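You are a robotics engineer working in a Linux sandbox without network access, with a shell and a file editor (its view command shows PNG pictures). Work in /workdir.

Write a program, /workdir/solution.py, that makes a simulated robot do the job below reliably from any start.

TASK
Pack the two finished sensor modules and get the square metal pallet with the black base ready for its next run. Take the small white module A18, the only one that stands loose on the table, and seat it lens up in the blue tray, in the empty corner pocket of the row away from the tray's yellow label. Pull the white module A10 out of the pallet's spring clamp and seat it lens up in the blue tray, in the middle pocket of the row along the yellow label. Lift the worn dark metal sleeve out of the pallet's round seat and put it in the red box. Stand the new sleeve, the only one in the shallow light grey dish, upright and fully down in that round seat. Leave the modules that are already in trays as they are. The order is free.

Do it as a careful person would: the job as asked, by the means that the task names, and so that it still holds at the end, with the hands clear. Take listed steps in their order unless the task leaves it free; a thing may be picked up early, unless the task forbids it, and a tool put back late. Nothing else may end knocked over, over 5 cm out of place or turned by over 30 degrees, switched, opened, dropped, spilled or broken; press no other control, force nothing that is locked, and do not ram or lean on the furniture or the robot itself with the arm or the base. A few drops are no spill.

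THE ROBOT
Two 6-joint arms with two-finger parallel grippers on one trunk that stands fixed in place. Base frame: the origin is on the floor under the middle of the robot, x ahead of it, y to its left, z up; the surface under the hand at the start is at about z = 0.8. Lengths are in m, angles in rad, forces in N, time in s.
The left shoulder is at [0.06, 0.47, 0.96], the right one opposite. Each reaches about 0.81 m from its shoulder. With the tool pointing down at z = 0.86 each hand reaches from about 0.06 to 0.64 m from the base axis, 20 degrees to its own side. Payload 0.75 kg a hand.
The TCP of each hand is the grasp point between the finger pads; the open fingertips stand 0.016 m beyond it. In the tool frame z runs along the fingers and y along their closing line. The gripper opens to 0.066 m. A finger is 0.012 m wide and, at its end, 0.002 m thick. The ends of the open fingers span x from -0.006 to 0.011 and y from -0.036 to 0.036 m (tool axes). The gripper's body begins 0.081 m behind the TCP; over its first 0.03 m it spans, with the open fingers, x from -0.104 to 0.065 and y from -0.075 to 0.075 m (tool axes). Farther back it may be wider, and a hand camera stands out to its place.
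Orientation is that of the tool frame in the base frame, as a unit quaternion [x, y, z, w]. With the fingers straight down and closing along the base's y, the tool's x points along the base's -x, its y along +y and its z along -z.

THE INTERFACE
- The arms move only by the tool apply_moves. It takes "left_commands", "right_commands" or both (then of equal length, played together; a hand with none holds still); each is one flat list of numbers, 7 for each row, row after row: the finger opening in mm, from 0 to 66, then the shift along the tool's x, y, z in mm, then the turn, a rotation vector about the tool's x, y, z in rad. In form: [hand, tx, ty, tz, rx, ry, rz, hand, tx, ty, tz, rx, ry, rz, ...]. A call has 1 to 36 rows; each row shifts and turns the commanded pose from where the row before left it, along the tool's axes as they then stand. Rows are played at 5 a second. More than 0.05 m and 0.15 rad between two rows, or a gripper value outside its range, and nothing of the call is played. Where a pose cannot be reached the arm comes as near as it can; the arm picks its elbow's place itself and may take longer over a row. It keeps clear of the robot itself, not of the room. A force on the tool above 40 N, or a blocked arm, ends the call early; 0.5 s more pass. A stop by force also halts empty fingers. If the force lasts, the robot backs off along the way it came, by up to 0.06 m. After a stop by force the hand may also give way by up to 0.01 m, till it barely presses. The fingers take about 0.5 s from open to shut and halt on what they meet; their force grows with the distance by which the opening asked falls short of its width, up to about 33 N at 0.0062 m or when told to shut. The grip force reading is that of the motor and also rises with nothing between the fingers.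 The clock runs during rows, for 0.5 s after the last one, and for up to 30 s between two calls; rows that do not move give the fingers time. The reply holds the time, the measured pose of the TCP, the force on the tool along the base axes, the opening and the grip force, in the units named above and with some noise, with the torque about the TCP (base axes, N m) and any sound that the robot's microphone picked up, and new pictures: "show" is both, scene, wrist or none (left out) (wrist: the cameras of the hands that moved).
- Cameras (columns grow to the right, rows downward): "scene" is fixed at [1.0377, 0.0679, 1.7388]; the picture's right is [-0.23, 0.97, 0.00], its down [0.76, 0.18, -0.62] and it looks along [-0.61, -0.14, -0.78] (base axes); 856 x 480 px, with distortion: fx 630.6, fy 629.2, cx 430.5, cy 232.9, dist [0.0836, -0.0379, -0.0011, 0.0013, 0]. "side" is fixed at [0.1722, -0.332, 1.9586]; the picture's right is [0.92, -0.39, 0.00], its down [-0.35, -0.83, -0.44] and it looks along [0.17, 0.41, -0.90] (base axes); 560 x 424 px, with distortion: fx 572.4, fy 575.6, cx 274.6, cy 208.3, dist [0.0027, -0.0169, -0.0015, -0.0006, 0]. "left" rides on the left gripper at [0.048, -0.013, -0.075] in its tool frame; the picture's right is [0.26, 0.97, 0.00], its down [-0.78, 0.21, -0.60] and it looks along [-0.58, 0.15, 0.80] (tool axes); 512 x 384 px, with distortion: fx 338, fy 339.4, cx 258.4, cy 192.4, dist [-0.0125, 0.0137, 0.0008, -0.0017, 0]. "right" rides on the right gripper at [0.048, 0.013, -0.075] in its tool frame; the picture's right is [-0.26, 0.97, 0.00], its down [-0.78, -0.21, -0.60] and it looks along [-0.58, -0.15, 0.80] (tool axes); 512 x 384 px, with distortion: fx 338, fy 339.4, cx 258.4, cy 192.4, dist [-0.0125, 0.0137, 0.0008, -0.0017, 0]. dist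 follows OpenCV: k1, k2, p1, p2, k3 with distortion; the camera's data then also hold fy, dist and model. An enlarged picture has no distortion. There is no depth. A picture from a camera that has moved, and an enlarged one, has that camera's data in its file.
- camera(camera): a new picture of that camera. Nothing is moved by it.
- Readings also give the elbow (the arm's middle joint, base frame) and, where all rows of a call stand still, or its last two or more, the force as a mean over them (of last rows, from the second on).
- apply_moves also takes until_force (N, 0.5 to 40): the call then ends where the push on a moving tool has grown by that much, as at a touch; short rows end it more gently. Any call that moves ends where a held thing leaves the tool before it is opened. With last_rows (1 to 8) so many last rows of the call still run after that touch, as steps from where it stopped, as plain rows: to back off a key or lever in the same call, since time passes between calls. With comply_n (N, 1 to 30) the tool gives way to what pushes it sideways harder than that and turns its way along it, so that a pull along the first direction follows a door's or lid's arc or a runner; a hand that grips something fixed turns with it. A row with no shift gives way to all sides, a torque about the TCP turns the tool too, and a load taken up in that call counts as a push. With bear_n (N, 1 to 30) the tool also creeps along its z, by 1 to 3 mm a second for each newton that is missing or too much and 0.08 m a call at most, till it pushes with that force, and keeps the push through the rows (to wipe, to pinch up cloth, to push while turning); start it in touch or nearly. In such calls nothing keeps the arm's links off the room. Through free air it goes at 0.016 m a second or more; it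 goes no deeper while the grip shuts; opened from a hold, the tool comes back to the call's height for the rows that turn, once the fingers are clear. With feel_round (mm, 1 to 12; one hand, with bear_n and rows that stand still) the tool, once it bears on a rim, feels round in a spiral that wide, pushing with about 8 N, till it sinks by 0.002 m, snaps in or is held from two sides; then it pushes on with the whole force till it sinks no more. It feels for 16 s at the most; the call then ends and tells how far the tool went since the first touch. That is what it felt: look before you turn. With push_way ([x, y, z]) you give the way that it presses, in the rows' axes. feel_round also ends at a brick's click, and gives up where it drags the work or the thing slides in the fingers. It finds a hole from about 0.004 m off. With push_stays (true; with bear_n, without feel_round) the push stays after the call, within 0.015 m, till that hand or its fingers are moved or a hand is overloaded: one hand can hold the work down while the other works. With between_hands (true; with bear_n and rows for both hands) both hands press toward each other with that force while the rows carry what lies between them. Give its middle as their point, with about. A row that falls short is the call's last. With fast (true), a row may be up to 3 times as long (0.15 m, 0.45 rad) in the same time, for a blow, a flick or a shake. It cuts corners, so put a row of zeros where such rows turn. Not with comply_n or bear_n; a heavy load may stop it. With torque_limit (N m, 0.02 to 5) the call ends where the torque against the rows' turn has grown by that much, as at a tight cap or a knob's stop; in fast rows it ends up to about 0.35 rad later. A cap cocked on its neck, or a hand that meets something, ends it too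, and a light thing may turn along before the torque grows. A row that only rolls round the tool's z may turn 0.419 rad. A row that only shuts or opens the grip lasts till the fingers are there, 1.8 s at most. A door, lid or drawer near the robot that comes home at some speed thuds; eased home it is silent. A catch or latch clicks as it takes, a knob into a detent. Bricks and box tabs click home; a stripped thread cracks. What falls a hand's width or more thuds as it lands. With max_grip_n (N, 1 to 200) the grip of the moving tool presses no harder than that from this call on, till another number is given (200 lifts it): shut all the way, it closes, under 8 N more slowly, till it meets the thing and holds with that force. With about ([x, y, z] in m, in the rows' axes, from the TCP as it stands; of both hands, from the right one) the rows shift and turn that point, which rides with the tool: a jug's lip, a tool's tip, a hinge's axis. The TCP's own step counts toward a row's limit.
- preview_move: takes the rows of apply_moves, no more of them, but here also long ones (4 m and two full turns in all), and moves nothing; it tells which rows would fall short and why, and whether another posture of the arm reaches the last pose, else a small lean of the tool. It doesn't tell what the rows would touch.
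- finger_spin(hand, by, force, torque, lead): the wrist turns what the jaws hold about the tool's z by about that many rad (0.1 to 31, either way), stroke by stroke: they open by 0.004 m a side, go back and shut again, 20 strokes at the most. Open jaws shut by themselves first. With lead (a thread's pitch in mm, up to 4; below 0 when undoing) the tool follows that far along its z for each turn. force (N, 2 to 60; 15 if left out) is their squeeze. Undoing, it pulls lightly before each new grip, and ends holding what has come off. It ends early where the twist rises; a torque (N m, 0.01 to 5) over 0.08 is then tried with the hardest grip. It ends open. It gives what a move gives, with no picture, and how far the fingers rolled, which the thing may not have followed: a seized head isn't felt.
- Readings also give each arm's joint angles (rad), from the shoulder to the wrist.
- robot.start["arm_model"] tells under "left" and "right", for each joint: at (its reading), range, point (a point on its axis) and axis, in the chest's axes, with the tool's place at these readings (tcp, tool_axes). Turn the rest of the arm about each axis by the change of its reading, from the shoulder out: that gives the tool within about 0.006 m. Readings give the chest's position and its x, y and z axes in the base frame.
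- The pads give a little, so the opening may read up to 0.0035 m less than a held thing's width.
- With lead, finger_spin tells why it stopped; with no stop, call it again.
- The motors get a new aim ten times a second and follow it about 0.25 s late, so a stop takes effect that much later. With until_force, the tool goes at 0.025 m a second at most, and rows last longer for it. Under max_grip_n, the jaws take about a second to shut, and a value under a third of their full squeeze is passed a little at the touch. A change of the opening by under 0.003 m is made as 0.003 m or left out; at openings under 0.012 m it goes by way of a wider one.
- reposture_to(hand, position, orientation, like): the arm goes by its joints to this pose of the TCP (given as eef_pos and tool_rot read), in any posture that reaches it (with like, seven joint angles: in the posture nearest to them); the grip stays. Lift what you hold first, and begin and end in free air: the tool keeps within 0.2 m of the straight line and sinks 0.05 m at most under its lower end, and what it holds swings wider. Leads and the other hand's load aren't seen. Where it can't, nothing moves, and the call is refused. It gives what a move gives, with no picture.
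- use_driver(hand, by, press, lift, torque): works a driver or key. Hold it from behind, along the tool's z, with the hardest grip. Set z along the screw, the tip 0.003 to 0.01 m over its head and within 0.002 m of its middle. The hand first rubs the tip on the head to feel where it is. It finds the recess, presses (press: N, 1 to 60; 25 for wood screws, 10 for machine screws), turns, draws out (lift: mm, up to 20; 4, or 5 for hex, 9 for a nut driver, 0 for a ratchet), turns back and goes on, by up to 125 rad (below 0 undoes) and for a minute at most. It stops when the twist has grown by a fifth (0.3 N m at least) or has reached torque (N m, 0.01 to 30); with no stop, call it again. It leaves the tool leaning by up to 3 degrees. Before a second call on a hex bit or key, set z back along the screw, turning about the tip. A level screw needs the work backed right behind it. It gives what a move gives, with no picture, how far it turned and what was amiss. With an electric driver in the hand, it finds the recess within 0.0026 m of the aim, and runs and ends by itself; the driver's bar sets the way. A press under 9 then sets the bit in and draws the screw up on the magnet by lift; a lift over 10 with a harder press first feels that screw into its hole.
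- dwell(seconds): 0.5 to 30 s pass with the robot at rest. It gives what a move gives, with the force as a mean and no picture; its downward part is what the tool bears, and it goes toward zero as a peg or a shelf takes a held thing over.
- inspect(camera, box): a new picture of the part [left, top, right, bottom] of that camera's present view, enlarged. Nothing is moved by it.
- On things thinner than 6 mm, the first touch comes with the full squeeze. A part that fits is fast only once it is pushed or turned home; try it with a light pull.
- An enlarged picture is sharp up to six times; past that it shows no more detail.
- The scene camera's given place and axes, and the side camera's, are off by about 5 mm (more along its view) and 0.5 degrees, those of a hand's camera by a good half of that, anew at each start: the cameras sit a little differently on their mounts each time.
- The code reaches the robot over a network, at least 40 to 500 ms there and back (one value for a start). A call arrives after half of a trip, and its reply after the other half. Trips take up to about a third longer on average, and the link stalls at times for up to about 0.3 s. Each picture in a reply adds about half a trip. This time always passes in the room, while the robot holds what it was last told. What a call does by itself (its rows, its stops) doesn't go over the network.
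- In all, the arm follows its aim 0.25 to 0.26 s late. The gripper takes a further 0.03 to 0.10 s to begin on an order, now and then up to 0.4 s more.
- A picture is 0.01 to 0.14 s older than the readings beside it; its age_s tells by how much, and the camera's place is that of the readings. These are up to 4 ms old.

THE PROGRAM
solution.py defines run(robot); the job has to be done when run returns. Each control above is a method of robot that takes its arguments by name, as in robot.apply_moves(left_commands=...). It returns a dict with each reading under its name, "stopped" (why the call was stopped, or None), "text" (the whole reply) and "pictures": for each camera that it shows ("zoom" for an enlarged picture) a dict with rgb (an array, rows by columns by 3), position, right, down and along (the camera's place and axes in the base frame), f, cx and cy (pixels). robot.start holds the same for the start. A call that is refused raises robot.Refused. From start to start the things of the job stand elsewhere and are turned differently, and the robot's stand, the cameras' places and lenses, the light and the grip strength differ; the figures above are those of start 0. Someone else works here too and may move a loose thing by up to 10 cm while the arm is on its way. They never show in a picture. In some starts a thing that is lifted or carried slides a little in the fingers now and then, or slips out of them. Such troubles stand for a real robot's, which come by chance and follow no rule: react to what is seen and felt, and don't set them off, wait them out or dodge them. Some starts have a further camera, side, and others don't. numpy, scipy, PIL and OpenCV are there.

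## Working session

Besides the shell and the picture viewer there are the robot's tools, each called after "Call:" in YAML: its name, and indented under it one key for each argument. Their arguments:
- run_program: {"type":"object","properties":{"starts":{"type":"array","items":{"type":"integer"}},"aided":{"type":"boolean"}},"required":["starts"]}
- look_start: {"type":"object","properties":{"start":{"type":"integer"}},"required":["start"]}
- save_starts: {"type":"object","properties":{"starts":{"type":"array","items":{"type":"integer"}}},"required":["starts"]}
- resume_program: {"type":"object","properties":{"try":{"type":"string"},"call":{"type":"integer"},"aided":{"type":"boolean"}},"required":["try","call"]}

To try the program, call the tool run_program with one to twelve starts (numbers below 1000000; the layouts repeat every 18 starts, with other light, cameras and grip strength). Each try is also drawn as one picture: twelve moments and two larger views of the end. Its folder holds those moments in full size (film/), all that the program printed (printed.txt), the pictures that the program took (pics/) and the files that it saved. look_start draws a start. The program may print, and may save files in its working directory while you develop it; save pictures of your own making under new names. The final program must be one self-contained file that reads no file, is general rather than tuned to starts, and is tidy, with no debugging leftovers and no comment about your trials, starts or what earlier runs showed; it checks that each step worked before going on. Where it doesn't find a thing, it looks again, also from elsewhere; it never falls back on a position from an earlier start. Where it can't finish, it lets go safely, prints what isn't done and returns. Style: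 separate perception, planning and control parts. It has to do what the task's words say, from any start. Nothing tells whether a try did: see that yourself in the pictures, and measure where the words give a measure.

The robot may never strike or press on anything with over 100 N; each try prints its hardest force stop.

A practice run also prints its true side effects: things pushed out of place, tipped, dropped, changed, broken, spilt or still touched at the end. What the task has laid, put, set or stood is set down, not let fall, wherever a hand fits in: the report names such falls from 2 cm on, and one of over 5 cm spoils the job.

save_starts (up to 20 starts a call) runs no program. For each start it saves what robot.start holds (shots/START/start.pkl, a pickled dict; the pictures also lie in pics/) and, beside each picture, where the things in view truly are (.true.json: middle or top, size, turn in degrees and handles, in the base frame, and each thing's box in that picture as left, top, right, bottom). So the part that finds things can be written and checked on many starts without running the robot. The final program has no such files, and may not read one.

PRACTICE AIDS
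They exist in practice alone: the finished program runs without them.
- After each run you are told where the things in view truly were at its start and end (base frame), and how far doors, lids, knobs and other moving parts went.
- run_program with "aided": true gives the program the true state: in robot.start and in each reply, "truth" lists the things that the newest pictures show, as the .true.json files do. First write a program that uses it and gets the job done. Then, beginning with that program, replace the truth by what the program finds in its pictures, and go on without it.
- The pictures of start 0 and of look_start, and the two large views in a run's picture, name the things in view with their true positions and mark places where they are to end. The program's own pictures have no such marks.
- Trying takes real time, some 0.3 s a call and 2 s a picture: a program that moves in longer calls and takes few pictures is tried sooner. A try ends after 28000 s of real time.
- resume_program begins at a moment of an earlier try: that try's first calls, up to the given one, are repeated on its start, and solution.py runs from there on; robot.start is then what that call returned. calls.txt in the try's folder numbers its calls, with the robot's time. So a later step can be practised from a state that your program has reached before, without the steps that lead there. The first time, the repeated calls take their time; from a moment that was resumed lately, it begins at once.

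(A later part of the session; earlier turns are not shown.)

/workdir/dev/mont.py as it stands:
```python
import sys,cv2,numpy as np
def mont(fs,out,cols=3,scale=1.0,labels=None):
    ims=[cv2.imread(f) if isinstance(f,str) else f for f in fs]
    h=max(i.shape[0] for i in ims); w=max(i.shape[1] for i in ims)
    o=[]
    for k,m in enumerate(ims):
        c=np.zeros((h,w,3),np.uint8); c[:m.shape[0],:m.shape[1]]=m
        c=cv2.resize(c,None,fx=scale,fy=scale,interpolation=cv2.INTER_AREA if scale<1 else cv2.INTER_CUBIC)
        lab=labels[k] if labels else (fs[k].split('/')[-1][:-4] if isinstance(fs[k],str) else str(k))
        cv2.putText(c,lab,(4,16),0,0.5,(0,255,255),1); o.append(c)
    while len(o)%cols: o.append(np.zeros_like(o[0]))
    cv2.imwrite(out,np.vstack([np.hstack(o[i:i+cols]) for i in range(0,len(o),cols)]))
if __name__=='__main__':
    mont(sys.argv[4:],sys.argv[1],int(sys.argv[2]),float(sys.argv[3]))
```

```bash
cd /workdir; cat src/p7_control.py src/p8_job.py
```

```text
# ======================================================================== control

class Play:
    """Learns how far short of their commands the soft joints of an arm come to rest.

    A Kalman filter over: the error of the commanded pose as it is kept track of (6), the sag of each
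    joint (6), its friction against the way it went (6), and how the shoulder's two grow with the reach.
    """

    def __init__(self, side):
        self.side = side
        self.state = np.r_[np.zeros(6), (0, -5, -1, 0, 0, 0), (1.5, 17, 6, 1.5, 2.5, 2), -20, 25] * 1e-3
        self.covariance = np.diag(np.r_[np.zeros(6), (1, 6, 4, 1.5, 3, 1.5), (0.7, 4, 2, 0.7, 1, 1), 25, 20] * 1e-3) ** 2

    def lose_track(self, q, shift, turn):
        A = adjoint(forward(self.side, q))
        self.covariance[:6], self.covariance[:, :6] = 0, 0
        self.covariance[:6, :6] = A @ spread(shift, turn) @ A.T

    def _terms(self, q, ways):
        reach = np.linalg.norm((apply(forward(self.side, q), -HAND * EZ) - SHOULDER[self.side])[:2])
        return np.c_[np.eye(6), np.diag(ways), np.outer(np.eye(6)[1], (reach - 0.4) * np.array([1, ways[1]]))]

    def command_for(self, q, ways):
        return q + self._terms(q, ways) @ self.state[6:]

    def learn(self, q, miss, ways, travel):
        """Takes in how far the joints missed; gives the correction of the commanded pose."""
        drift = (0.15 + min(travel, 1)) * np.array([0.5, 2.5, 1.5, 0.5, 1, 0.5]) * 1e-3
        self.covariance += np.diag(np.r_[np.zeros(6), drift, drift, 0, 0] ** 2)
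        to_joints = np.linalg.inv(jacobian(self.side, q))
        H = np.c_[-to_joints @ adjoint(inverse(forward(self.side, q))), self._terms(q, ways)]
        noise = to_joints @ spread(0.4 * MM, 0.003) @ to_joints.T
        noise += np.diag(np.where(ways, np.array([0.7, 2, 1.5, 1, 1, 1]) * 1e-3, self.state[12:18] + 0.002) ** 2)
        gain = self.covariance @ H.T @ np.linalg.inv(H @ self.covariance @ H.T + noise)
        self.covariance -= gain @ H @ self.covariance
        self.state += gain @ miss
        self.state[12:18] = np.maximum(self.state[12:18], 0)
        correction, self.state[:6] = twist(self.state[:6]), 0
        return correction


class Arm:
    """Drives one arm to wanted joint readings."""

    WIDEST, MOST_ROWS = 0.066, 36

    def __init__(self, robot, world, side):
        self.robot, self.world, self.side, self.hand = robot, world, side, world.hands[side]
        self.command, self.opening = self.hand.joints.copy(), self.WIDEST
        self.play = Play(side)
        self.play.lose_track(self.command, 8 * MM, 0.025)

    def _rows(self, commands):
        """Rows that lead through these joint commands, each with the command that it ends on."""
        rows, last = [], self.command
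        for command in commands:
            whole = difference(forward(self.side, last), forward(self.side, command))
            count = 1 + int(max(np.linalg.norm(whole[:3]) / 0.045, np.linalg.norm(whole[3:]) / 0.135))
            stops = np.linspace(last, command, count + 1)
            poses = forward(self.side, stops)
            for A, B, stop in zip(poses, poses[1:], stops[1:]):
                step = difference(A, B)
                rows.append(([self.opening / MM, *(step[:3] / MM), *step[3:]], stop))
            last = command
        return rows

    def _play(self, commands, show):
        rows = self._rows(commands)
        while rows:
            batch, rows = rows[:self.MOST_ROWS], rows[self.MOST_ROWS:]
            numbers = [float(number) for row, _ in batch for number in row]
            reply = self.robot.apply_moves(**{self.side + "_commands": numbers},
                                           show="wrist" if show and not rows else "none")
            self.world.take_reading(reply)
            self.command = batch[-1][1]
            if reply["stopped"] or "out of reach" in reply["text"]:
                self.command = self.hand.joints.copy()
                self.play.lose_track(self.command, 5 * MM, 0.015)
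                raise Trouble(f"the {self.side} arm did not get there ({reply['stopped'] or 'out of reach'})")
        return self.world.view(self.side, reply["pictures"][self.side]) if show else None

    def follow(self, path, show=True, free=True):
        """Goes through the joint readings of the path, a row for each; gives the hand's view at the end."""
        start = last = self.hand.joints
        commands, ways = [], np.zeros(6)
        for q in path:
            moved = np.abs(q - last) > 0.0008
            ways, last = np.where(moved, np.sign(q - last), ways), np.where(moved, q, last)
            commands.append(self.play.command_for(last, ways))
        view = self._play(commands + commands[-1:] * 5 + [self.play.command_for(last, 0.3 * ways)], show)
        if free:
            correction = self.play.learn(last, last - self.hand.joints, ways, np.abs(last - start).max())
            self.command = joints_for(self.side, correction @ forward(self.side, self.command))
        return view

    def glide(self, T, pace=10 * MM, show=True, free=True):
        """Takes the tool along a straight line to where it truly is at T."""
        start = self.world.tool(self.side)
        step = difference(start, T)
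        count = 1 + int(max(np.linalg.norm(step[:3]) / pace, np.linalg.norm(step[3:]) / 0.06))
        shares = np.sin(np.arange(1, count + 1) / count * math.pi / 2)
        path = self.world.joints_for(self.side, np.array([start @ twist(share * step) for share in shares]))
        if not within_limits(path).all():
            raise Trouble(f"the {self.side} arm cannot reach that far")
        return self.follow(path, show, free)

    def travel(self, corners, show=True):
        """Goes by straight stretches of its joints, easing in and out of each."""
        path = []
        for a, b in zip(corners, corners[1:]):
            tips = forward(self.side, np.linspace(a, b, 6))[:, :3, 3]
            length = np.linalg.norm(np.diff(tips, axis=0), axis=1).sum()
            count = 2 + int(max(length / 0.025, np.linalg.norm(b - a) / 0.09))
            shares = np.arange(1, count + 1) / count
            path.extend(a + np.outer(shares - 0.1 * np.sin(2 * math.pi * shares), b - a))
        return self.follow(path, show)

    def grip(self, opening, show=False):
        self.opening = min(opening, self.WIDEST)
        return self._play([self.command] * 2, show)


class Scout:
    """Takes pictures, and finds the things in them."""

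    AREA = (0.2, 0.78), (-0.5, 0.58)
    LARGE = {"pallet": PALLET, "tray": TRAY, "box": BOX, "dish": DISH, "post": POST}

    def __init__(self, robot, world):
        self.robot, self.world = robot, world

    def look(self, camera):
        return self.world.view(camera, self.robot.camera(camera=camera)["pictures"][camera])

    def close_up(self, view, points):
        """An enlarged picture of the part of a view that holds the points; None if it does not hold them."""
        pixels, depth = view.project(points)
        middle = (pixels.min(axis=0) + pixels.max(axis=0)) / 2
        if depth.min() < 0.02 or not view.inside(middle, -10):
            return None
        size = view.size * np.clip(((np.ptp(pixels, axis=0) + 24) / view.size).max(), 1 / 6, 1)
        corner = np.clip(middle - size / 2, 0, view.size - size)
        reply = self.robot.inspect(camera=view.camera, box=[int(n) for n in (*corner, *(corner + size))])
        return self.world.view(view.camera, reply["pictures"]["zoom"])

    def study(self, view, names=None):
        """Learns from the large things that a view shows well."""
        for name in names or self.LARGE:
            if name in self.world:
                self.world.observe(view, name, least=0.3)

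    def _confirm(self, view, kind, T, least):
        """Looks closely at what may be a thing at T; the close view if it is one."""
        close = self.close_up(view, apply(T, kind.sought.corners))
        if close is None:
            return None
        _, fit, _ = self.world.try_pose(close, kind, T, resting(T, 4 * MM, 4 * DEG))
        return close if fit.score >= least and fit.share > 0.25 else None

    def find_large(self, view, name, area=AREA):
        world, kind = self.world, self.LARGE[name]
        world.aim(view, but=name)
        for fit in search(view, kind, *area)[:2]:
            T = standing(*fit.pose[:2, 3], yaw_of(fit.pose))
            if fit.evidence > 0.12 and (name != "tray" or looks_blue(view, T)):
                guests = world.guests(name)
                world.forget(name)
                close = self._confirm(view, kind, T, 0.4)
                if close or fit.evidence > 0.45:
                    world.enter(name, kind, T, resting(T, 0.015, 5 * DEG))
                    world.observe(close or view, name)
                    for guest, (guest_kind, stance) in guests.items():
                        world.enter(guest, guest_kind, world[name] @ stance, resting(stance, MM, 2 * DEG), name)
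                    return True
        return False

    def find_small(self, view, name, kind, around, reach, host=None, level=0.0):
        """Looks closely for a module or a sleeve that stands within reach of a point."""
        world = self.world
        corners = around * (1, 1, 0) + np.array(list(itertools.product(*[(-reach - 0.02, reach + 0.02)] * 2,
                                                                       (TABLE + level, TABLE + level + 0.03))))
        close = self.close_up(view, corners)
        if close is None:
            return False
        world.aim(close, but=name)
        spans = [(middle - reach, middle + reach) for middle in around[:2]]
        fits = search(close, kind, *spans, stances=[pose(level * EZ)], count=6)
        if not fits or fits[0].evidence < 0.22:
            return False
        T = standing(*fits[0].pose[:2, 3], yaw_of(fits[0].pose), TABLE + level)
        world.enter(name, kind, T, resting(T, 0.01, 5 * DEG), host)
        world.observe(close, name)
        return True

    def find_loose_module(self, view, name, area=AREA):
        self.world.aim(view, but=name)
        spots, strengths = dark_spots(view, *area)
        if not len(spots):
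            return False
        bare = bare_around(view, bare_table(view), spots)
        for index in np.argsort(-np.minimum(strengths, 0.6) * bare ** 2)[:10]:
            if bare[index] > 0.4 and self.find_small(view, name, MODULE, np.append(spots[index], 0), 0.018):
                return True
        return False

    def find_in_pockets(self, view):
        """Which of the tray's pockets the view shows filled (True) or empty (False)."""
        world, found = self.world, {}
        close = self.close_up(view, apply(world["tray"], TRAY.corners))
        if close is None or world.observe(close, "tray").evidence < 0.25:
            return found
        for pocket, stance in POCKETS.items():
            world.aim(close, but=pocket)
            poses = [world["tray"] @ stance @ standing(0, 0, turn, 0) for turn in (0, math.pi)]
            fit = max((locate(close, MODULE.shape, Fit(T, resting(T, MM, 2 * DEG))) for T in poses),
                      key=lambda fit: fit.evidence)
            if fit.share > 0.5 and fit.count > 60:
                found[pocket] = fit.score > 0.25
                if found[pocket]:
                    T = min(poses, key=lambda T: np.linalg.norm(difference(T, fit.pose)))
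                    world.enter(pocket, MODULE, T, resting(T, MM, 2 * DEG), "tray")
        return found


# ======================================================================== the job

class Job:
    def __init__(self, robot):
        self.world = World(robot.start)
        self.planner, self.scout = Planner(self.world), Scout(robot, self.world)
        self.arms = {side: Arm(robot, self.world, side) for side in SIDES}
        self.filled = {}

    def rest_joints(self, side):
        inward = -25 * DEG if side == "left" else 25 * DEG
        return joints_for(side, standing(*SHOULDER[side][:2], inward, 0) @ standing(0.22, 0, inward, 1.1)
                          @ pose(rotation=POINTING_DOWN))

    def draw_back(self, side):
        start, rest = self.world.hands[side].joints, self.rest_joints(side)
        self.arms[side].travel([start, np.r_[start[0], rest[1:5], start[5]], rest], show=False)

    def go(self, side, joints, show=True):
        return self.arms[side].travel(self.planner.route(side, joints), show)

    def park(self, side):
        if np.abs(self.world.hands[side].joints - self.rest_joints(side)).max() > 0.1:
            self.go(side, self.rest_joints(side), show=False)

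    def survey(self):
        world, scout = self.world, self.scout
        for side in SIDES:
            self.draw_back(side)
        views = []
        for camera in (*world.given, *SIDES):
            view = scout.look(camera)
            if camera in SIDES:
                world.calibrate(view)
            scout.study(view)
            for name in scout.LARGE:
                if name not in world:
                    scout.find_large(view, name)
            if "tray" in world and len(self.filled) < len(POCKETS):
                self.filled = {**scout.find_in_pockets(view), **self.filled}
            if "dish" in world and "new" not in world:
                scout.find_small(view, "new", NEW_SLEEVE, world["dish"][:3, 3], 0.045, "dish", DISH_FLOOR[2, 3])
            if "A18" not in world:
                scout.find_loose_module(view, "A18")
            views.append(view)
        for name, kind, stance in (("A10", MODULE, CLAMP), ("worn", WORN_SLEEVE, SEAT)):
            world.enter(name, kind, world["pallet"] @ stance, resting(stance, 1.5 * MM, 2 * DEG), "pallet")
        for view in views:
            world.aim(view)
            world.clutter.add(view, world.hulls())

    def check(self, view, name, large=()):
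        """Learns from a view of the hand's camera, which has to show the thing where it is believed."""
        self.scout.study(view, [other for other in large if other != name] or [None])
        self.world.belief.loosen(name, resting(self.world[name], 0.25 * MM, 0.2 * MM / self.world.kinds[name].radius))
        if self.world.observe(view, name).score < World.SEEN:
            raise Trouble(f"{name} is not seen where it was")

    def steer(self, side, wanted, point, check, slop, tries=5, free=True):
        """Moves the tool to a pose that the pictures keep correcting, till a point of it is near enough."""
        for _ in range(tries):
            check(self.arms[side].glide(wanted(), free=free))
            miss = apply(self.world.tool(side), point) - apply(wanted(), point)
            if np.linalg.norm(miss / slop) < 1:
                break
        return miss

    def pick(self, name, grasp):
        world, side = self.world, grasp.side
        arm, hand, host = self.arms[side], world.hands[side], world.hosts[name]
        self.park(SIDES[side == "left"])
        arm.grip(grasp.width + Planner.SPREAD)

        def wanted(back):
            return lambda: backed(world[name] @ grasp.pose, back)

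        def check(view):
            self.check(view, name, [host] if host else [])

        self.check(self.go(side, self.planner.standoff(side, wanted(0.085)())), name, self.scout.LARGE)
        self.steer(side, wanted(Planner.BACK), TIP, check, 3 * MM)
        self.steer(side, wanted(0.018), TIP, check, 1.5 * MM)
        self.steer(side, wanted(0), TIP, check, 1.0 * MM)
        hold = inverse(world.tool(side)) @ world[name]
        arm.grip(0)
        if abs(hand.opening - grasp.width + 1.5 * MM) > 4 * MM:
            raise Trouble(f"the fingers did not close on {name}")
        hand.held, hand.hold = name, Fit(hold, spread(MM, 2 * DEG))
        self.check_held(arm.glide(shifted(world.tool(side), Planner.LIFT * EZ), 6 * MM, free=False))

    def check_held(self, view):
        hand = self.world.hands[view.camera]
        if hand.opening < 4 * MM:
            raise Trouble(f"{hand.held} has left the hand")
        fit = self.world.observe_held(view, 0.3 * MM, 0.6 * DEG)
        if fit.score < 0.85 * hand.hold.score or not hand.hold.score:
            slid = self.world.observe_held(view, 3 * MM, 8 * DEG)
            fit = slid if slid.evidence > fit.evidence + 0.06 else fit
        if fit.score > 0.1:
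            hand.hold = fit

    def put(self, side, place):
        world, arm, hand = self.world, self.arms[side], self.world.hands[side]
        name = hand.held

        def wanted(height):
            return lambda: shifted(place.pose(world), height * EZ) @ inverse(hand.hold.pose)

        def check(view, large=()):
            self.check_held(view)
            if place.host:
                self.check(view, place.host, large)
            else:
                self.scout.study(view)

        check(self.go(side, self.planner.standoff(side, wanted(Planner.LIFT + 0.005)())), self.scout.LARGE)
        foot = hand.hold.pose[:3, 3]
        self.steer(side, wanted(place.rim + 0.012), foot, check, 2 * MM)
        self.steer(side, wanted(place.rim + 0.002), foot, check, np.array([0.5 * place.leeway] * 2 + [1.5 * MM]))
        self.steer(side, wanted(0), foot, check, np.array([1.5 * place.leeway] * 2 + [MM]), tries=3, free=False)
        T = world[name]
        arm.grip(hand.opening + 9 * MM)
        hand.held = None
        world.enter(name, world.kinds[name], T, spread(MM, 3 * DEG), place.host)
        view = arm.glide(backed(world.tool(side), Planner.BACK))
        self.check(view, name, [place.host] if place.host else [])

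    def transfer(self, name, goal):
        for _ in range(3):
            grasp, place = self.planner.carriage(name, goal)
            self.pick(name, grasp)
            grasp, place = self.planner.carriage(name, goal)
            self.put(grasp.side, place)
            if place.host == goal.host and np.allclose(place.stance[:3, 3], goal.stance[:3, 3]):
                return

    def run(self):
        self.survey()
        corner = next(pocket for pocket in ((1, -1), (1, 1)) if not self.filled.get(pocket, True))
        for name, goal in (("worn", Place("box", BOX_FLOOR)),
                           ("A10", Place("tray", POCKETS[-1, 0], 4 * MM, 1.5 * MM)),
                           ("A18", Place("tray", POCKETS[corner], 4 * MM, 1.5 * MM)),
                           ("new", Place("pallet", SEAT, 4.2 * MM, 1.3 * MM))):
            self.transfer(name, goal)
        for side in SIDES:
            self.park(side)


def run(robot):
    Job(robot).run()
```

```bash
cd /workdir; cat dev/hooks.py dev/replay.py dev/lg.sh dev/crop.py dev/lib.py; ls runs; du -sh runs
```

```text
# ---------------------------------------------------------------- dev hooks
import pickle as _pk, traceback as _tb, time as _time, os as _os
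np.set_printoptions(precision=1, suppress=True, linewidth=200)
_LOG, _REC, _N = [], [], [0]
_DRAW = _os.environ.get("DRAW")


def _log(*a):
    _LOG.append(f"[{_N[0]}] " + " ".join(str(x) for x in a))


def _d(A, B):
    d = difference(A, B)
    return np.r_[d[:3] * 1000, d[3:] / DEG]


class _Robot:
    def __init__(s, r):
        s.r, s.start, s.Refused = r, r.start, r.Refused
        _REC.append(("start", {}, s._slim(r.start)))

    def _slim(s, rep):
        rep = dict(rep)
        rep["pictures"] = {k: dict(c, rgb=cv2.imencode(".png", np.asarray(c["rgb"]))[1]) if not _DRAW else None for k, c in rep.get("pictures", {}).items()}
        return rep

    def __getattr__(s, name):
        def call(**kw):
            _N[0] += 1
            rep = getattr(s.r, name)(**kw)
            _REC.append((name, kw, s._slim(rep)))
            extra = [l for l in rep["text"].split("\n") if l and not l.startswith(("time", "left", "right", "chest"))]
            if name == "apply_moves" and extra: _log("TEXT", extra)
            if name == "apply_moves":
                side = "left" if "left_commands" in kw else "right"
                _log("move", side[0], "t=%.0f" % rep["time"], "rows", len(kw[side + "_commands"]) // 7, "open %.1f" % (rep[side + "_opening"] * 1000), "F", np.array(rep[side + "_wrist_force"]))
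            return rep
        return call


def _overlay(view, shape, T, tag):
    if not _DRAW: return
    im = cv2.resize(view.rgb[..., ::-1].copy(), None, fx=2, fy=2, interpolation=cv2.INTER_CUBIC)
    o = Outline(view, shape, T)
    if len(o):
        for p, k in zip(o.pixels, o.matches(1.0)[1]):
            cv2.circle(im, tuple(np.round(((p + .5) * 2 - .5) * 8).astype(int)), 8, (0, 255, 0) if k > 0.4 else (0, 0, 255), -1, cv2.LINE_AA, 3)
    cv2.imwrite(f"{_DRAW}/{_N[0]:03d}_{tag}.jpg", im)


def _wrap(cls, name):
    def deco(f):
        old = getattr(cls, name)
        setattr(cls, name, lambda *a, **k: f(old, *a, **k))
    return deco


@_wrap(World, "observe")
def _(old, w, view, name, **k):
    rel = inverse(view.pose) @ w[name]
    fit = old(w, view, name, **k)
    if fit.count:
        _log("  obs", view.camera[:2], name, "sc %.2f n %d sh %.2f" % (fit.score, fit.count, fit.share), "inn", _d(rel, inverse(view.pose) @ w[name]))
        _overlay(view, w.kinds[name].shape, w[name], str(name))
    return fit


@_wrap(World, "observe_held")
def _(old, w, view, *a, **k):
    h = w.hands[view.camera]
    fit = old(w, view, *a, **k)
    _log("  held", h.held, "sc %.2f n %d sh %.2f" % (fit.score, fit.count, fit.share), "inn", _d(h.hold.pose, fit.pose))
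    _overlay(view, w.kinds[h.held].shape, w.tool(h.side) @ fit.pose, "held")
    return fit


@_wrap(World, "try_pose")
def _(old, w, view, kind, T, cov, ties=None):
    r = old(w, view, kind, T, cov, ties)
    if ties is None: _log("  try", view.camera[:2], (T[:2, 3] * 1000), "sc %.2f n %d sh %.2f" % (r[1].score, r[1].count, r[1].share))
    return r


@_wrap(World, "calibrate")
def _(old, w, view):
    m = w.hands[view.camera].mount
    fit = old(w, view)
    _log("  cal", view.camera, "%.2f" % fit.score, _d(m, w.hands[view.camera].mount))
    return fit


@_wrap(Arm, "follow")
def _(old, a, path, *x, **k):
    q0 = a.hand.joints.copy()
    r = old(a, path, *x, **k)
    _log("  bend %.2f dq" % (path[-1][2] - STRAIGHT_ELBOW), np.round((path[-1] - q0) * 1000).astype(int), "miss", (path[-1] - a.hand.joints) * 1000, "mm", (forward(a.side, a.hand.joints) - forward(a.side, path[-1]))[:3, 3] * 1000)
    return r


@_wrap(Planner, "carriage")
def _(old, p, name, goal):
    g, pl = old(p, name, goal)
    _log("PLAN", name, g.side, "w %.0f tilt %.0f" % (g.width * 1000, math.degrees(math.asin(g.pose[2, 0]))), "to", pl.host, pl.pose(p.world)[:3, 3] * 1000, "yaw %.0f" % (yaw_of(pl.pose(p.world)) / DEG))
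    return g, pl


@_wrap(Job, "steer")
def _(old, j, *a, **k):
    n = _N[0]
    r = old(j, *a, **k)
    _log("STEER", _N[0] - n, "miss", r * 1000)
    return r


@_wrap(Job, "put")
def _(old, j, side, place):
    name = j.world.hands[side].held
    r = old(j, side, place)
    _log("PUT", name, _d(place.pose(j.world), j.world[name]), "play", j.arms[side].play.state[6:] * 1000, "err", j.world.belief[side][:6] / DEG, j.world.belief[side][6:] * 1000)
    return r


@_wrap(Job, "survey")
def _(old, j):
    old(j)
    _log("SURVEY", {n: (*np.round(j.world[n][:2, 3] * 1000).astype(int).tolist(), round(yaw_of(j.world[n]) / DEG)) for n in j.world.kinds}, j.filled)


_search = search


def search(view, kind, *a, **k):
    r = _search(view, kind, *a, **k)
    _log("  search", view.camera, "r%.0f" % (kind.radius * 1000), [("%.2f" % f.evidence, *np.round(f.pose[:2, 3] * 1000).astype(int).tolist()) for f in r[:3]])
    return r


_run, _print = run, print


def print(*a):
    _log("PRINT", *a)
    _print(*a)


def run(robot):
    t0 = _time.process_time()
    try:
        _run(_Robot(robot))
    except BaseException:
        _log(_tb.format_exc())
        _print(_tb.format_exc()[-600:])
    finally:
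        _log("cpu %.0f" % (_time.process_time() - t0))
        open(f"{_DRAW}/log.txt" if _DRAW else "log.txt", "w").write("\n".join(_LOG) + "\n")
        if not _DRAW: _pk.dump(_REC, open("rec.pkl", "wb"))
# python3 dev/replay.py RUN [old]: replays recorded replies through the current (or that run's) code; overlays in /tmp/rp
import sys,os,pickle,glob,shutil,cv2
run_dir=glob.glob('/workdir/runs/'+sys.argv[1]+'*')[0]
shutil.rmtree('/tmp/rp',ignore_errors=True); os.makedirs('/tmp/rp'); os.environ['DRAW']='/tmp/rp'
src=open(run_dir+'/solution.py').read() if len(sys.argv)>2 else ''.join(open(f).read() for f in sorted(glob.glob('/workdir/src/p*.py'))+['/workdir/dev/hooks.py'])
open('/tmp/rp/src.py','w').write(src)
G={}; exec(compile(src,'/tmp/rp/src.py','exec'),G)
REC=pickle.load(open(run_dir+'/rec.pkl','rb'))
def fat(rep): return dict(rep,pictures={k:dict(c,rgb=cv2.imdecode(c['rgb'],1)) for k,c in rep['pictures'].items()})
class End(BaseException): pass
class Fake:
    class Refused(Exception): pass
    def __init__(s): s.start=fat(REC[0][2]); s.i=0
    def __getattr__(s,name):
        def call(**kw):
            s.i+=1
            if s.i>=len(REC) or REC[s.i][0]!=name: raise End(f'diverged at {s.i}')
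            return fat(REC[s.i][2])
        return call
G['run'](Fake())
#!/bin/sh
# dev/lg.sh RUN from to [pattern]
awk -v a=$2 -v b=$3 '/^\[/{n=substr($1,2)+0; if(n>=a&&n<=b)print}' /workdir/runs/$1*/log.txt | grep -E "${4:-.}" | sed -E 's/ +/ /g; s/\[ /[/g; s/ \]/]/g; s/-0\.( |\])/0\1/g; s/\.( |\])/\1/g' | cut -c1-230
# python3 dev/crop.py cols scale x0,y0,x1,y1 names...   (from /tmp/rp) -> v/a.png
import sys,cv2,glob
sys.path.insert(0,'/workdir/dev')
from mont import mont
x0,y0,x1,y1=map(int,sys.argv[3].split(','))
fs=[f for n in sys.argv[4:] for f in sorted(glob.glob(f'/tmp/rp/{n}*.jpg'))]
mont([cv2.imread(f)[y0:y1,x0:x1] for f in fs],'/workdir/v/a.png',int(sys.argv[1]),float(sys.argv[2]),[f.split('/')[-1][:-4] for f in fs])
import glob,pickle,sys,json,os
sys.path.insert(0,'/workdir/dev')
exec(''.join(open(f).read() for f in sorted(glob.glob('/workdir/src/p*.py'))))
np.set_printoptions(precision=3,suppress=True,linewidth=170)
from mont import mont
def pics(run):
    L=pickle.load(open(f'/workdir/runs/{run}/log.pkl','rb')); o={}
    for e in L:
        if e['kind']=='pic':
            for k,c in e['rep']['pictures'].items():
                o[f"{e['side']}_{e['tag']}{'_z' if k=='zoom' else ''}"]=dict(c,state=e.get('state'),side=e['side'])
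    return o
def draw(view,items,s=1,crop=None):
    im=cv2.resize(view.rgb[...,::-1].copy(),None,fx=s,fy=s,interpolation=cv2.INTER_CUBIC)
    for shape,T in items:
        o=Outline(view,shape,T)
        if not len(o): continue
        off,w=o.matches(1.0)
        for p,k in zip(o.pixels,w):
            cv2.circle(im,tuple(np.round(((p+.5)*s-.5)*8).astype(int)),5,(0,255,0) if k>0.4 else (0,0,255),-1,cv2.LINE_AA,3)
    return im
def things(start):
    t=json.load(open(f'/workdir/shots/{start}/pics/000_scene.true.json'))['things']
    d={k:np.array(t[i].get('centre',t[i].get('top'))) for i,k in enumerate(['A18','pk18','A10','pk10','worn','box','new','seat'])}
    o=dict(A18=standing(*d['A18'][:2],t[0]['yaw']*DEG),box=standing(*d['box'][:2],t[5]['yaw']*DEG),
      pallet=standing(d['seat'][0]-.021,d['seat'][1]-.012),tray=standing(d['pk10'][0]+.027,d['pk10'][1]),
      A10=standing(*d['A10'][:2],-90*DEG,.859),A17=standing(d['pk10'][0]+.054,d['pk10'][1]+.054,-90*DEG,.805),
      worn=standing(*d['worn'][:2],0,.847),new=standing(*d['new'][:2],0,.804),dish=standing(*d['new'][:2],-86*DEG))
    return o
def tri(views,pix,origin):
    A=np.zeros((3,3));b=np.zeros(3);rs=[]
    for v,p in zip(views,pix):
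        e=v.pose[:3,3]; r=unit(v.on_level([p],0.5)[0]-e); M=np.eye(3)-np.outer(r,r); A+=M;b+=M@e; rs.append((M,e))
    X=np.linalg.solve(A,b)
    return (X-origin)*1000,max(np.linalg.norm(M@(X-e)) for M,e in rs)*1000
002_start2
003_start12
004_start12
004_start14
004_start5
004_start9
005_start1
005_start12
006_start12
007_start12
008_start12
008_start2
009_start12
010_start12
010_start7
386M	runs
```

```bash
cd /workdir; time python3 dev/replay.py 010_start12; ls /tmp/rp | tr '\n' ' '; dev/lg.sh 010_start12 74 100 | cut -c1-150
```

```text
r
    self.put(grasp.side, place)
    ~~~~~~~~^^^^^^^^^^^^^^^^^^^
  File "/tmp/rp/src.py", line 1791, in <lambda>
    setattr(cls, name, lambda *a, **k: f(old, *a, **k))
                                       ~^^^^^^^^^^^^^^
  File "/tmp/rp/src.py", line 1855, in _
    r = old(j, side, place)
  File "/tmp/rp/src.py", line 1711, in put
    self.check(view, name, [place.host] if place.host else [])
    ~~~~~~~~~~^^^^^^^^^^^^^^^^^^^^^^^^^^^^^^^^^^^^^^^^^^^^^^^^
  File "/tmp/rp/src.py", line 1642, in check
    raise Trouble(f"{name} is not seen where it was")
Trouble: new is not seen where it was

005_pallet.jpg 006_tray.jpg 007_box.jpg 008_dish.jpg 011_tray.jpg 012_new.jpg 013_A18.jpg 014_box.jpg 014_dish.jpg 014_pallet.jpg 014_tray.jpg 015_post.jpg 016_box.jpg 016_dish.jpg 016_pallet.jpg 016_post.jpg 017_dish.jpg 017_post.jpg 017_tray.jpg 019_dish.jpg 019_pallet.jpg 019_tray.jpg 019_worn.jpg 020_pallet.jpg 020_worn.jpg 021_pallet.jpg 021_worn.jpg 022_pallet.jpg 022_worn.jpg 023_pallet.jpg 023_worn.jpg 025_held.jpg 026_box.jpg 026_held.jpg 027_box.jpg 027_held.jpg 028_box.jpg 028_held.jpg 029_box.jpg 029_held.jpg 031_box.jpg 031_worn.jpg 033_A10.jpg 033_dish.jpg 033_pallet.jpg 033_tray.jpg 034_A10.jpg 034_pallet.jpg 035_A10.jpg 035_pallet.jpg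 036_A10.jpg 036_pallet.jpg 037_A10.jpg 037_pallet.jpg 038_A10.jpg 038_pallet.jpg 039_A10.jpg 039_pallet.jpg 041_held.jpg 043_held.jpg 043_tray.jpg 044_held.jpg 044_tray.jpg 045_held.jpg 045_tray.jpg 046_held.jpg 046_tray.jpg 047_held.jpg 047_tray.jpg 048_held.jpg 048_tray.jpg 049_held.jpg 049_tray.jpg 051_A10.jpg 051_tray.jpg 056_A18.jpg 056_post.jpg 056_tray.jpg 057_A18.jpg 058_A18.jpg 059_A18.jpg 060_A18.jpg 061_A18.jpg 062_A18.jpg 063_A18.jpg 065_held.jpg 068_held.jpg 068_tray.jpg 069_held.jpg 069_tray.jpg 070_held.jpg 070_tray.jpg 071_held.jpg 071_tray.jpg 073_A18.jpg 073_tray.jpg 077_dish.jpg 077_new.jpg 078_dish.jpg 078_new.jpg 079_dish.jpg 079_new.jpg 080_dish.jpg 080_new.jpg 081_dish.jpg 081_new.jpg 082_dish.jpg 082_new.jpg 083_dish.jpg 083_new.jpg 084_dish.jpg 084_new.jpg 085_dish.jpg 085_new.jpg 087_held.jpg 088_dish.jpg 088_held.jpg 088_pallet.jpg 089_held.jpg 089_pallet.jpg 090_held.jpg 090_pallet.jpg 091_held.jpg 091_pallet.jpg 092_held.jpg 092_pallet.jpg 093_held.jpg 093_pallet.jpg 094_held.jpg 094_pallet.jpg 095_held.jpg 095_pallet.jpg 096_held.jpg 096_pallet.jpg 097_held.jpg 097_pallet.jpg 098_held.jpg 098_pallet.jpg 099_held.jpg 099_pallet.jpg 101_new.jpg 101_pallet.jpg log.txt src.py [74] move r t=294 rows 36 open 41.8 F [1 1.3 -9]
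[75] move r t=296 rows 2 open 41.8 F [0.7 -0.5 -2.4]
[75] bend 1.68 dq [-624 -762 45 274 786 1550] miss [-0.3 2.9 1.4 -3.5 -0.2 -1.3] mm [-0.5 0.6 1.1]
[76] move l t=297 rows 2 open 27.8 F [-0.1 2 -2]
[77] move l t=303 rows 26 open 27.8 F [-3 2.5 -0.2]
[77] bend 1.00 dq [-171 1047 -674 29 -317 -436] miss [3.2 1.8 0 -0.6 -3 2.4] mm [-1.2 -0.9 0.9]
[77] obs le dish sc 0.74 n 163 sh 0.72 inn [-3.3 -4.2 1.9 0.3 0.2 0.2]
[77] obs le new sc 0.72 n 73 sh 1.00 inn [-0.3 0.1 -0.1 -0.1 0 0]
[78] move l t=307 rows 10 open 27.8 F [8.3 -5.8 3.8]
[78] bend 1.02 dq [7 53 24 -7 -77 3] miss [3.8 -5 7.3 -2.2 -0.5 1.4] mm [0.5 -2.1 -0.5]
[78] obs le dish sc 0.73 n 143 sh 0.64 inn [0.1 0 0.3 0.3 -0.1 0]
[78] obs le new sc 0.71 n 73 sh 1.00 inn [-0.2 0 0 0 -0.1 0]
[78] STEER 1 miss [0.4 -2.1 -0.7]
[79] move l t=310 rows 10 open 27.8 F [1.3 -1.1 0.3]
[79] bend 1.06 dq [4 37 42 -3 -74 2] miss [0.8 1.4 -11.2 -0.3 4.3 2.1] mm [-2.2 1.1 -2.3]
[79] obs le dish sc 0.72 n 131 sh 0.58 inn [0.3 0.1 0.3 0.1 -0.1 0]
[79] obs le new sc 0.67 n 115 sh 1.00 inn [-0.1 0 0 0 -0.1 5.7]
[80] move l t=313 rows 8 open 27.8 F [-4.3 2.3 -2.5]
[80] bend 1.06 dq [1 0 -10 0 5 -96] miss [0.8 0.3 0.8 1.2 -0.8 2] mm [-0.3 -0.6 0.4]
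[80] obs le dish sc 0.71 n 129 sh 0.57 inn [0.1 0 0 0.1 0 0]
[80] obs le new sc 0.65 n 115 sh 1.00 inn [0.1 -0.1 -0.2 -0.1 -0.1 -4.4]
[80] STEER 2 miss [-0.4 -0.6 0.6]
[81] move l t=316 rows 8 open 27.8 F [3 -2.1 1.4]
[81] bend 1.08 dq [1 26 19 1 -45 79] miss [1.6 1.6 -1.2 -2.3 -4.6 3.6] mm [-1.1 0.3 0.6]
[81] obs le dish sc 0.71 n 124 sh 0.51 inn [-0.1 0.1 -0.1 0 0 0]
[81] obs le new sc 0.69 n 116 sh 1.00 inn [0 -0.1 -0.2 0 0 1.2]
[82] move l t=319 rows 7 open 27.8 F [2.7 -1.3 -0.9]
[82] bend 1.08 dq [1 2 -1 -2 -6 -17] miss [-2.1 -1.3 -1.3 -0.5 -1.6 -2.1] mm [-0.1 1.5 -1]
[82] obs le dish sc 0.73 n 118 sh 0.52 inn [0.1 0.1 -0.1 0 0 0]
[82] obs le new sc 0.68 n 116 sh 1.00 inn [0 0.1 -0.1 0 0 0.1]
[83] move l t=322 rows 7 open 27.8 F [11.4 -8.4 -2]
[83] bend 1.08 dq [-2 -2 1 0 -3 -4] miss [-1.1 2.3 0.1 -0.1 2.2 -1.7] mm [1 0.1 1.2]
[83] obs le dish sc 0.72 n 118 sh 0.52 inn [0 0 0 0 0 0]
[83] obs le new sc 0.67 n 116 sh 1.00 inn [0 0 0 0 0 3.3]
[84] move l t=325 rows 7 open 27.8 F [3.8 -3 0.1]
[84] bend 1.08 dq [-1 2 1 0 1 -59] miss [1.5 -0.8 -2.5 -0.3 -2.5 -1.1] mm [-1.5 0.2 -1]
[84] obs le dish sc 0.70 n 143 sh 0.54 inn [-0.2 -0.2 0.4 -0.1 0 0]
[84] obs le new sc 0.70 n 116 sh 1.00 inn [0.1 0 0 0 0 0.8]
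[85] move l t=328 rows 7 open 27.8 F [1.8 -0.1 -2.9]
[85] bend 1.08 dq [2 -1 -2 -1 -4 -14] miss [-0.7 -0.9 4.5 -0.5 -1.2 -0.2] mm [1.1 -0.2 0.8]
[85] obs le dish sc 0.70 n 118 sh 0.52 inn [0.1 0.1 -0.3 0 0 0]
[85] obs le new sc 0.66 n 116 sh 1.00 inn [0 0.1 -0.1 0 0 -3.1]
[85] STEER 5 miss [1.3 -0.4 1.1]
[86] move l t=330 rows 2 open 13.5 F [9.8 -6.1 0.2]
[87] move l t=333 rows 12 open 13.5 F [13 -8.7 -1.6]
[87] bend 1.04 dq [0 -47 -39 0 86 0] miss [0.3 -6.4 3.6 -0.7 2.7 5] mm [0.8 -0.6 -2.3]
[87] held new sc 0.39 n 97 sh 0.84 inn [-0.3 0.4 0.6 -0.3 -0.5 0]
[87] held new sc 0.45 n 95 sh 0.83 inn [-1.1 0.4 3.1 -1.1 -3.4 0]
[87] PLAN new left w 14 tilt 0 to pallet [302.6 137.2 847] yaw -15
[88] move l t=338 rows 17 open 13.5 F [4.6 -6.6 -0.7]
[88] bend 1.47 dq [-327 -366 438 0 -60 4] miss [0.3 -3 1.8 -1.1 4.1 0] mm [0.8 -0.9 -0.8]
[88] held new sc 0.45 n 95 sh 0.82 inn [0 0 0.2 0 -0.2 0]
[88] obs le dish sc 0.68 n 69 sh 0.26 inn [0.4 0.1 -0.3 0 0 0]
[88] obs le pallet sc 0.65 n 260 sh 0.37 inn [-1.4 0.1 0.7 0.1 -0.1 -0.1]
[89] move l t=341 rows 9 open 13.5 F [-1.4 -0.3 0.4]
[89] bend 1.51 dq [-2 28 40 -1 -62 0] miss [0.3 -1 -0.1 1.1 -1.1 1.9] mm [-0.4 0.1 -0.4]
[89] held new sc 0.24 n 95 sh 0.82 inn [0 -0.1 0 -0.2 -0.1 0]
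[89] held new sc 0.34 n 106 sh 0.90 inn [-7 1.6 5.2 2.7 10.6 1.1]
[89] obs le pallet sc 0.59 n 207 sh 0.29 inn [0 0 -0.5 -0.1 -0.1 0.1]
[90] move l t=344 rows 10 open 13.5 F [5.7 -9.1 -1.1]
[90] bend 1.67 dq [-35 -82 153 108 -245 -78] miss [-2.2 -0.6 0.4 5.3 -3 -6.4] mm [-0.2 0.5 -0.3]
[90] held new sc 0.18 n 105 sh 0.90 inn [0 0 0.3 -0.3 -0.6 0]
[90] held new sc 0.33 n 96 sh 0.83 inn [7.1 -2.5 -3.1 -4.4 -10.3 -2.3]
[90] obs le pallet sc 0.61 n 181 sh 0.27 inn [-0.6 0.2 0.1 0 0.1 0]
[91] move l t=348 rows 10 open 13.5 F [4.4 -5.1 2]
[91] bend 1.50 dq [20 91 -164 -71 258 27] miss [-0.2 1.1 0.6 -2.5 -1.2 -0.8] mm [0.5 0.3 0.6]
[91] held new sc 0.32 n 98 sh 0.84 inn [0.2 -0.1 -0.3 -0.1 -0.2 0]
[91] obs le pallet sc 0.59 n 204 sh 0.29 inn [0.7 -0.1 -0.4 -0.1 -0.3 0]
[91] STEER 3 miss [0.3 0.1 0.7]
[92] move l t=351 rows 8 open 13.5 F [2.3 -3.5 1.4]
[92] bend 1.52 dq [-1 16 14 1 -30 -4] miss [0.9 0.1 2.2 1 -0.9 -2.4] mm [-0.1 -0.8 0.6]
[92] held new sc 0.22 n 98 sh 0.84 inn [0.1 -0.1 -0.2 -0.1 0.1 0]
[92] held new sc 0.36 n 100 sh 0.85 inn [-3.9 1.3 2.6 3 6.2 0.5]
[92] obs le pallet sc 0.55 n 187 sh 0.27 inn [0 -0.2 -0.2 0 -0.1 0]
[93] move l t=354 rows 9 open 13.5 F [3.5 -4.7 -1.3]
[93] bend 1.62 dq [-11 -59 108 40 -165 -32] miss [1.3 3.5 -1.9 -2.4 -1 1] mm [-0.4 0.4 0.9]
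[93] held new sc 0.16 n 100 sh 0.85 inn [0 0 0 0 0 0]
[93] held new sc 0.44 n 106 sh 0.90 inn [-3.6 0.8 2.5 1 4.4 1.4]
[93] obs le pallet sc 0.61 n 165 sh 0.26 inn [-0.1 0.2 0.2 0 0.1 0]
[94] move l t=358 rows 8 open 13.5 F [1.2 -4 1.9]
[94] bend 1.68 dq [-12 -24 56 47 -100 -23] miss [3.7 9.3 -1.5 -4.2 -4.2 6.2] mm [-0.9 -0.1 3.4]
[94] held new sc 0.23 n 106 sh 0.90 inn [0.1 0 0 -0.2 -0.2 -0.1]
[94] held new sc 0.33 n 114 sh 0.96 inn [-6.4 1.8 5.4 0.5 4.6 2.4]
[94] obs le pallet sc 0.61 n 156 sh 0.24 inn [-0.3 0.1 0.4 0 0.1 -0.1]
[95] move l t=361 rows 8 open 13.4 F [-0.7 -0.5 5.3]
[95] bend 1.72 dq [-11 -1 44 64 -103 -16] miss [2.4 15.4 2.3 2.8 -6 4.1] mm [-0.4 -1.5 6.8]
[95] held new sc 0.06 n 109 sh 0.93 inn [0.3 -0.2 0.3 0.4 1 0]
[95] held new sc 0.39 n 101 sh 0.86 inn [11.5 -2.6 -7.9 2.2 -4.4 -6.8]
[95] obs le pallet sc 0.63 n 145 sh 0.22 inn [-0.3 -0.1 0.2 0 0.1 0]
[96] move l t=364 rows 9 open 13.4 F [-0.3 -3 -1.7]
[96] bend 1.71 dq [22 -7 -8 -91 65 -36] miss [-0.2 -2.4 -2.2 2.3 3.2 1.9] mm [-0.5 0.1 -1.5]
[96] held new sc 0.23 n 103 sh 0.87 inn [-1 0.2 0.2 0.4 1.9 0.6]
[96] held new sc 0.34 n 103 sh 0.87 inn [-2 0 0.7 -0.4 3.6 1]
[96] obs le pallet sc 0.60 n 183 sh 0.28 inn [0 -0.1 0 -0.1 0 0]
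[96] STEER 5 miss [-2.5 0.8 -1.1]
[97] move l t=367 rows 8 open 13.4 F [0 -2.1 12.7]
[97] bend 1.76 dq [-21 -8 45 78 -78 -54] miss [0.9 11 3.5 0.7 -13.3 0.4] mm [-0.3 0.2 5]
[97] held new sc 0.25 n 103 sh 0.87 inn [0 0.1 0 0.3 0.1 0]
[97] held new sc 0.40 n 105 sh 0.88 inn [-2.6 0.3 1.5 0.3 3 1.3]
[97] obs le pallet sc 0.61 n 172 sh 0.26 inn [0 -0.1 0.2 0 0 -0.1]
[98] move l t=370 rows 7 open 13.4 F [-0.7 0.6 11.3]
[98] bend 1.80 dq [-10 -1 37 57 -74 -31] miss [2.8 15 0.9 0.7 -15.5 -3.4] mm [-1.3 0.7 5.8]
[98] held new sc 0.30 n 104 sh 0.87 inn [-0.2 0.2 0.2 0.7 1 -0.2]
[98] held new sc 0.39 n 104 sh 0.88 inn [-2.5 0.6 1.4 1.4 3.5 1.1]
[98] obs le pallet sc 0.61 n 164 sh 0.26 inn [0 0.1 0 0.1 0 -0.1]
[99] move l t=373 rows 8 open 13.4 F [-1.6 4.3 9.6]
[99] bend 1.85 dq [-5 -4 51 64 -103 -49] miss [1.1 17.3 -1.3 -1.4 -7.1 1.9] mm [-0.1 0.2 6.4]
[99] held new sc -0.07 n 104 sh 0.87 inn [-0.1 0 0.3 0 0.2 -0.1]
[99] held new sc 0.32 n 108 sh 0.92 inn [-6.9 1.7 3.7 1.8 10.3 2.9]
[99] obs le pallet sc 0.58 n 150 sh 0.24 inn [-0.1 0.1 0.1 0 0.1 0]
[99] STEER 3 miss [-6.4 4.6 6.6]
[100] move l t=375 rows 2 open 22.4 F [0.6 1.3 5.2]
real	1m48.780s
user	1m47.513s
sys	0m2.742s
```

View /workdir/start0/pics/000_scene.png

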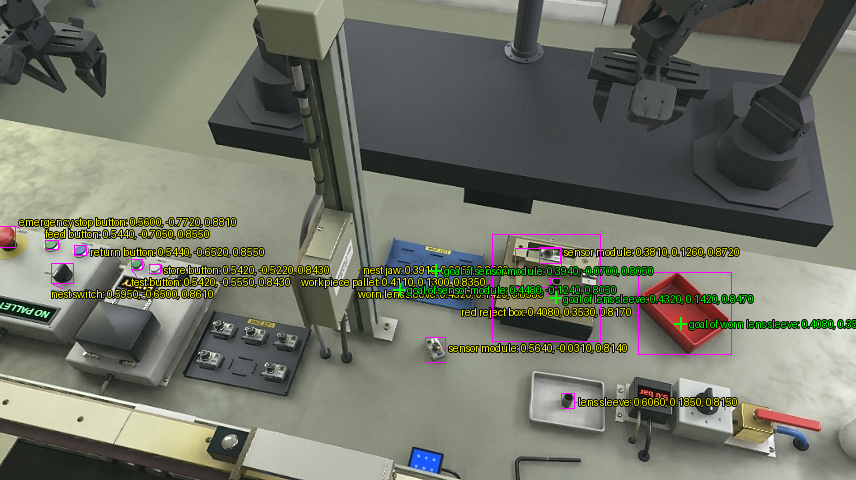

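```bash
cd /workdir; python3 dev/crop.py 3 1.3 340,180,700,500 085_new 087_held 088_held 089_held 091_held 092_held 025_held 026_held 029_held
```

```text
(no output)
```

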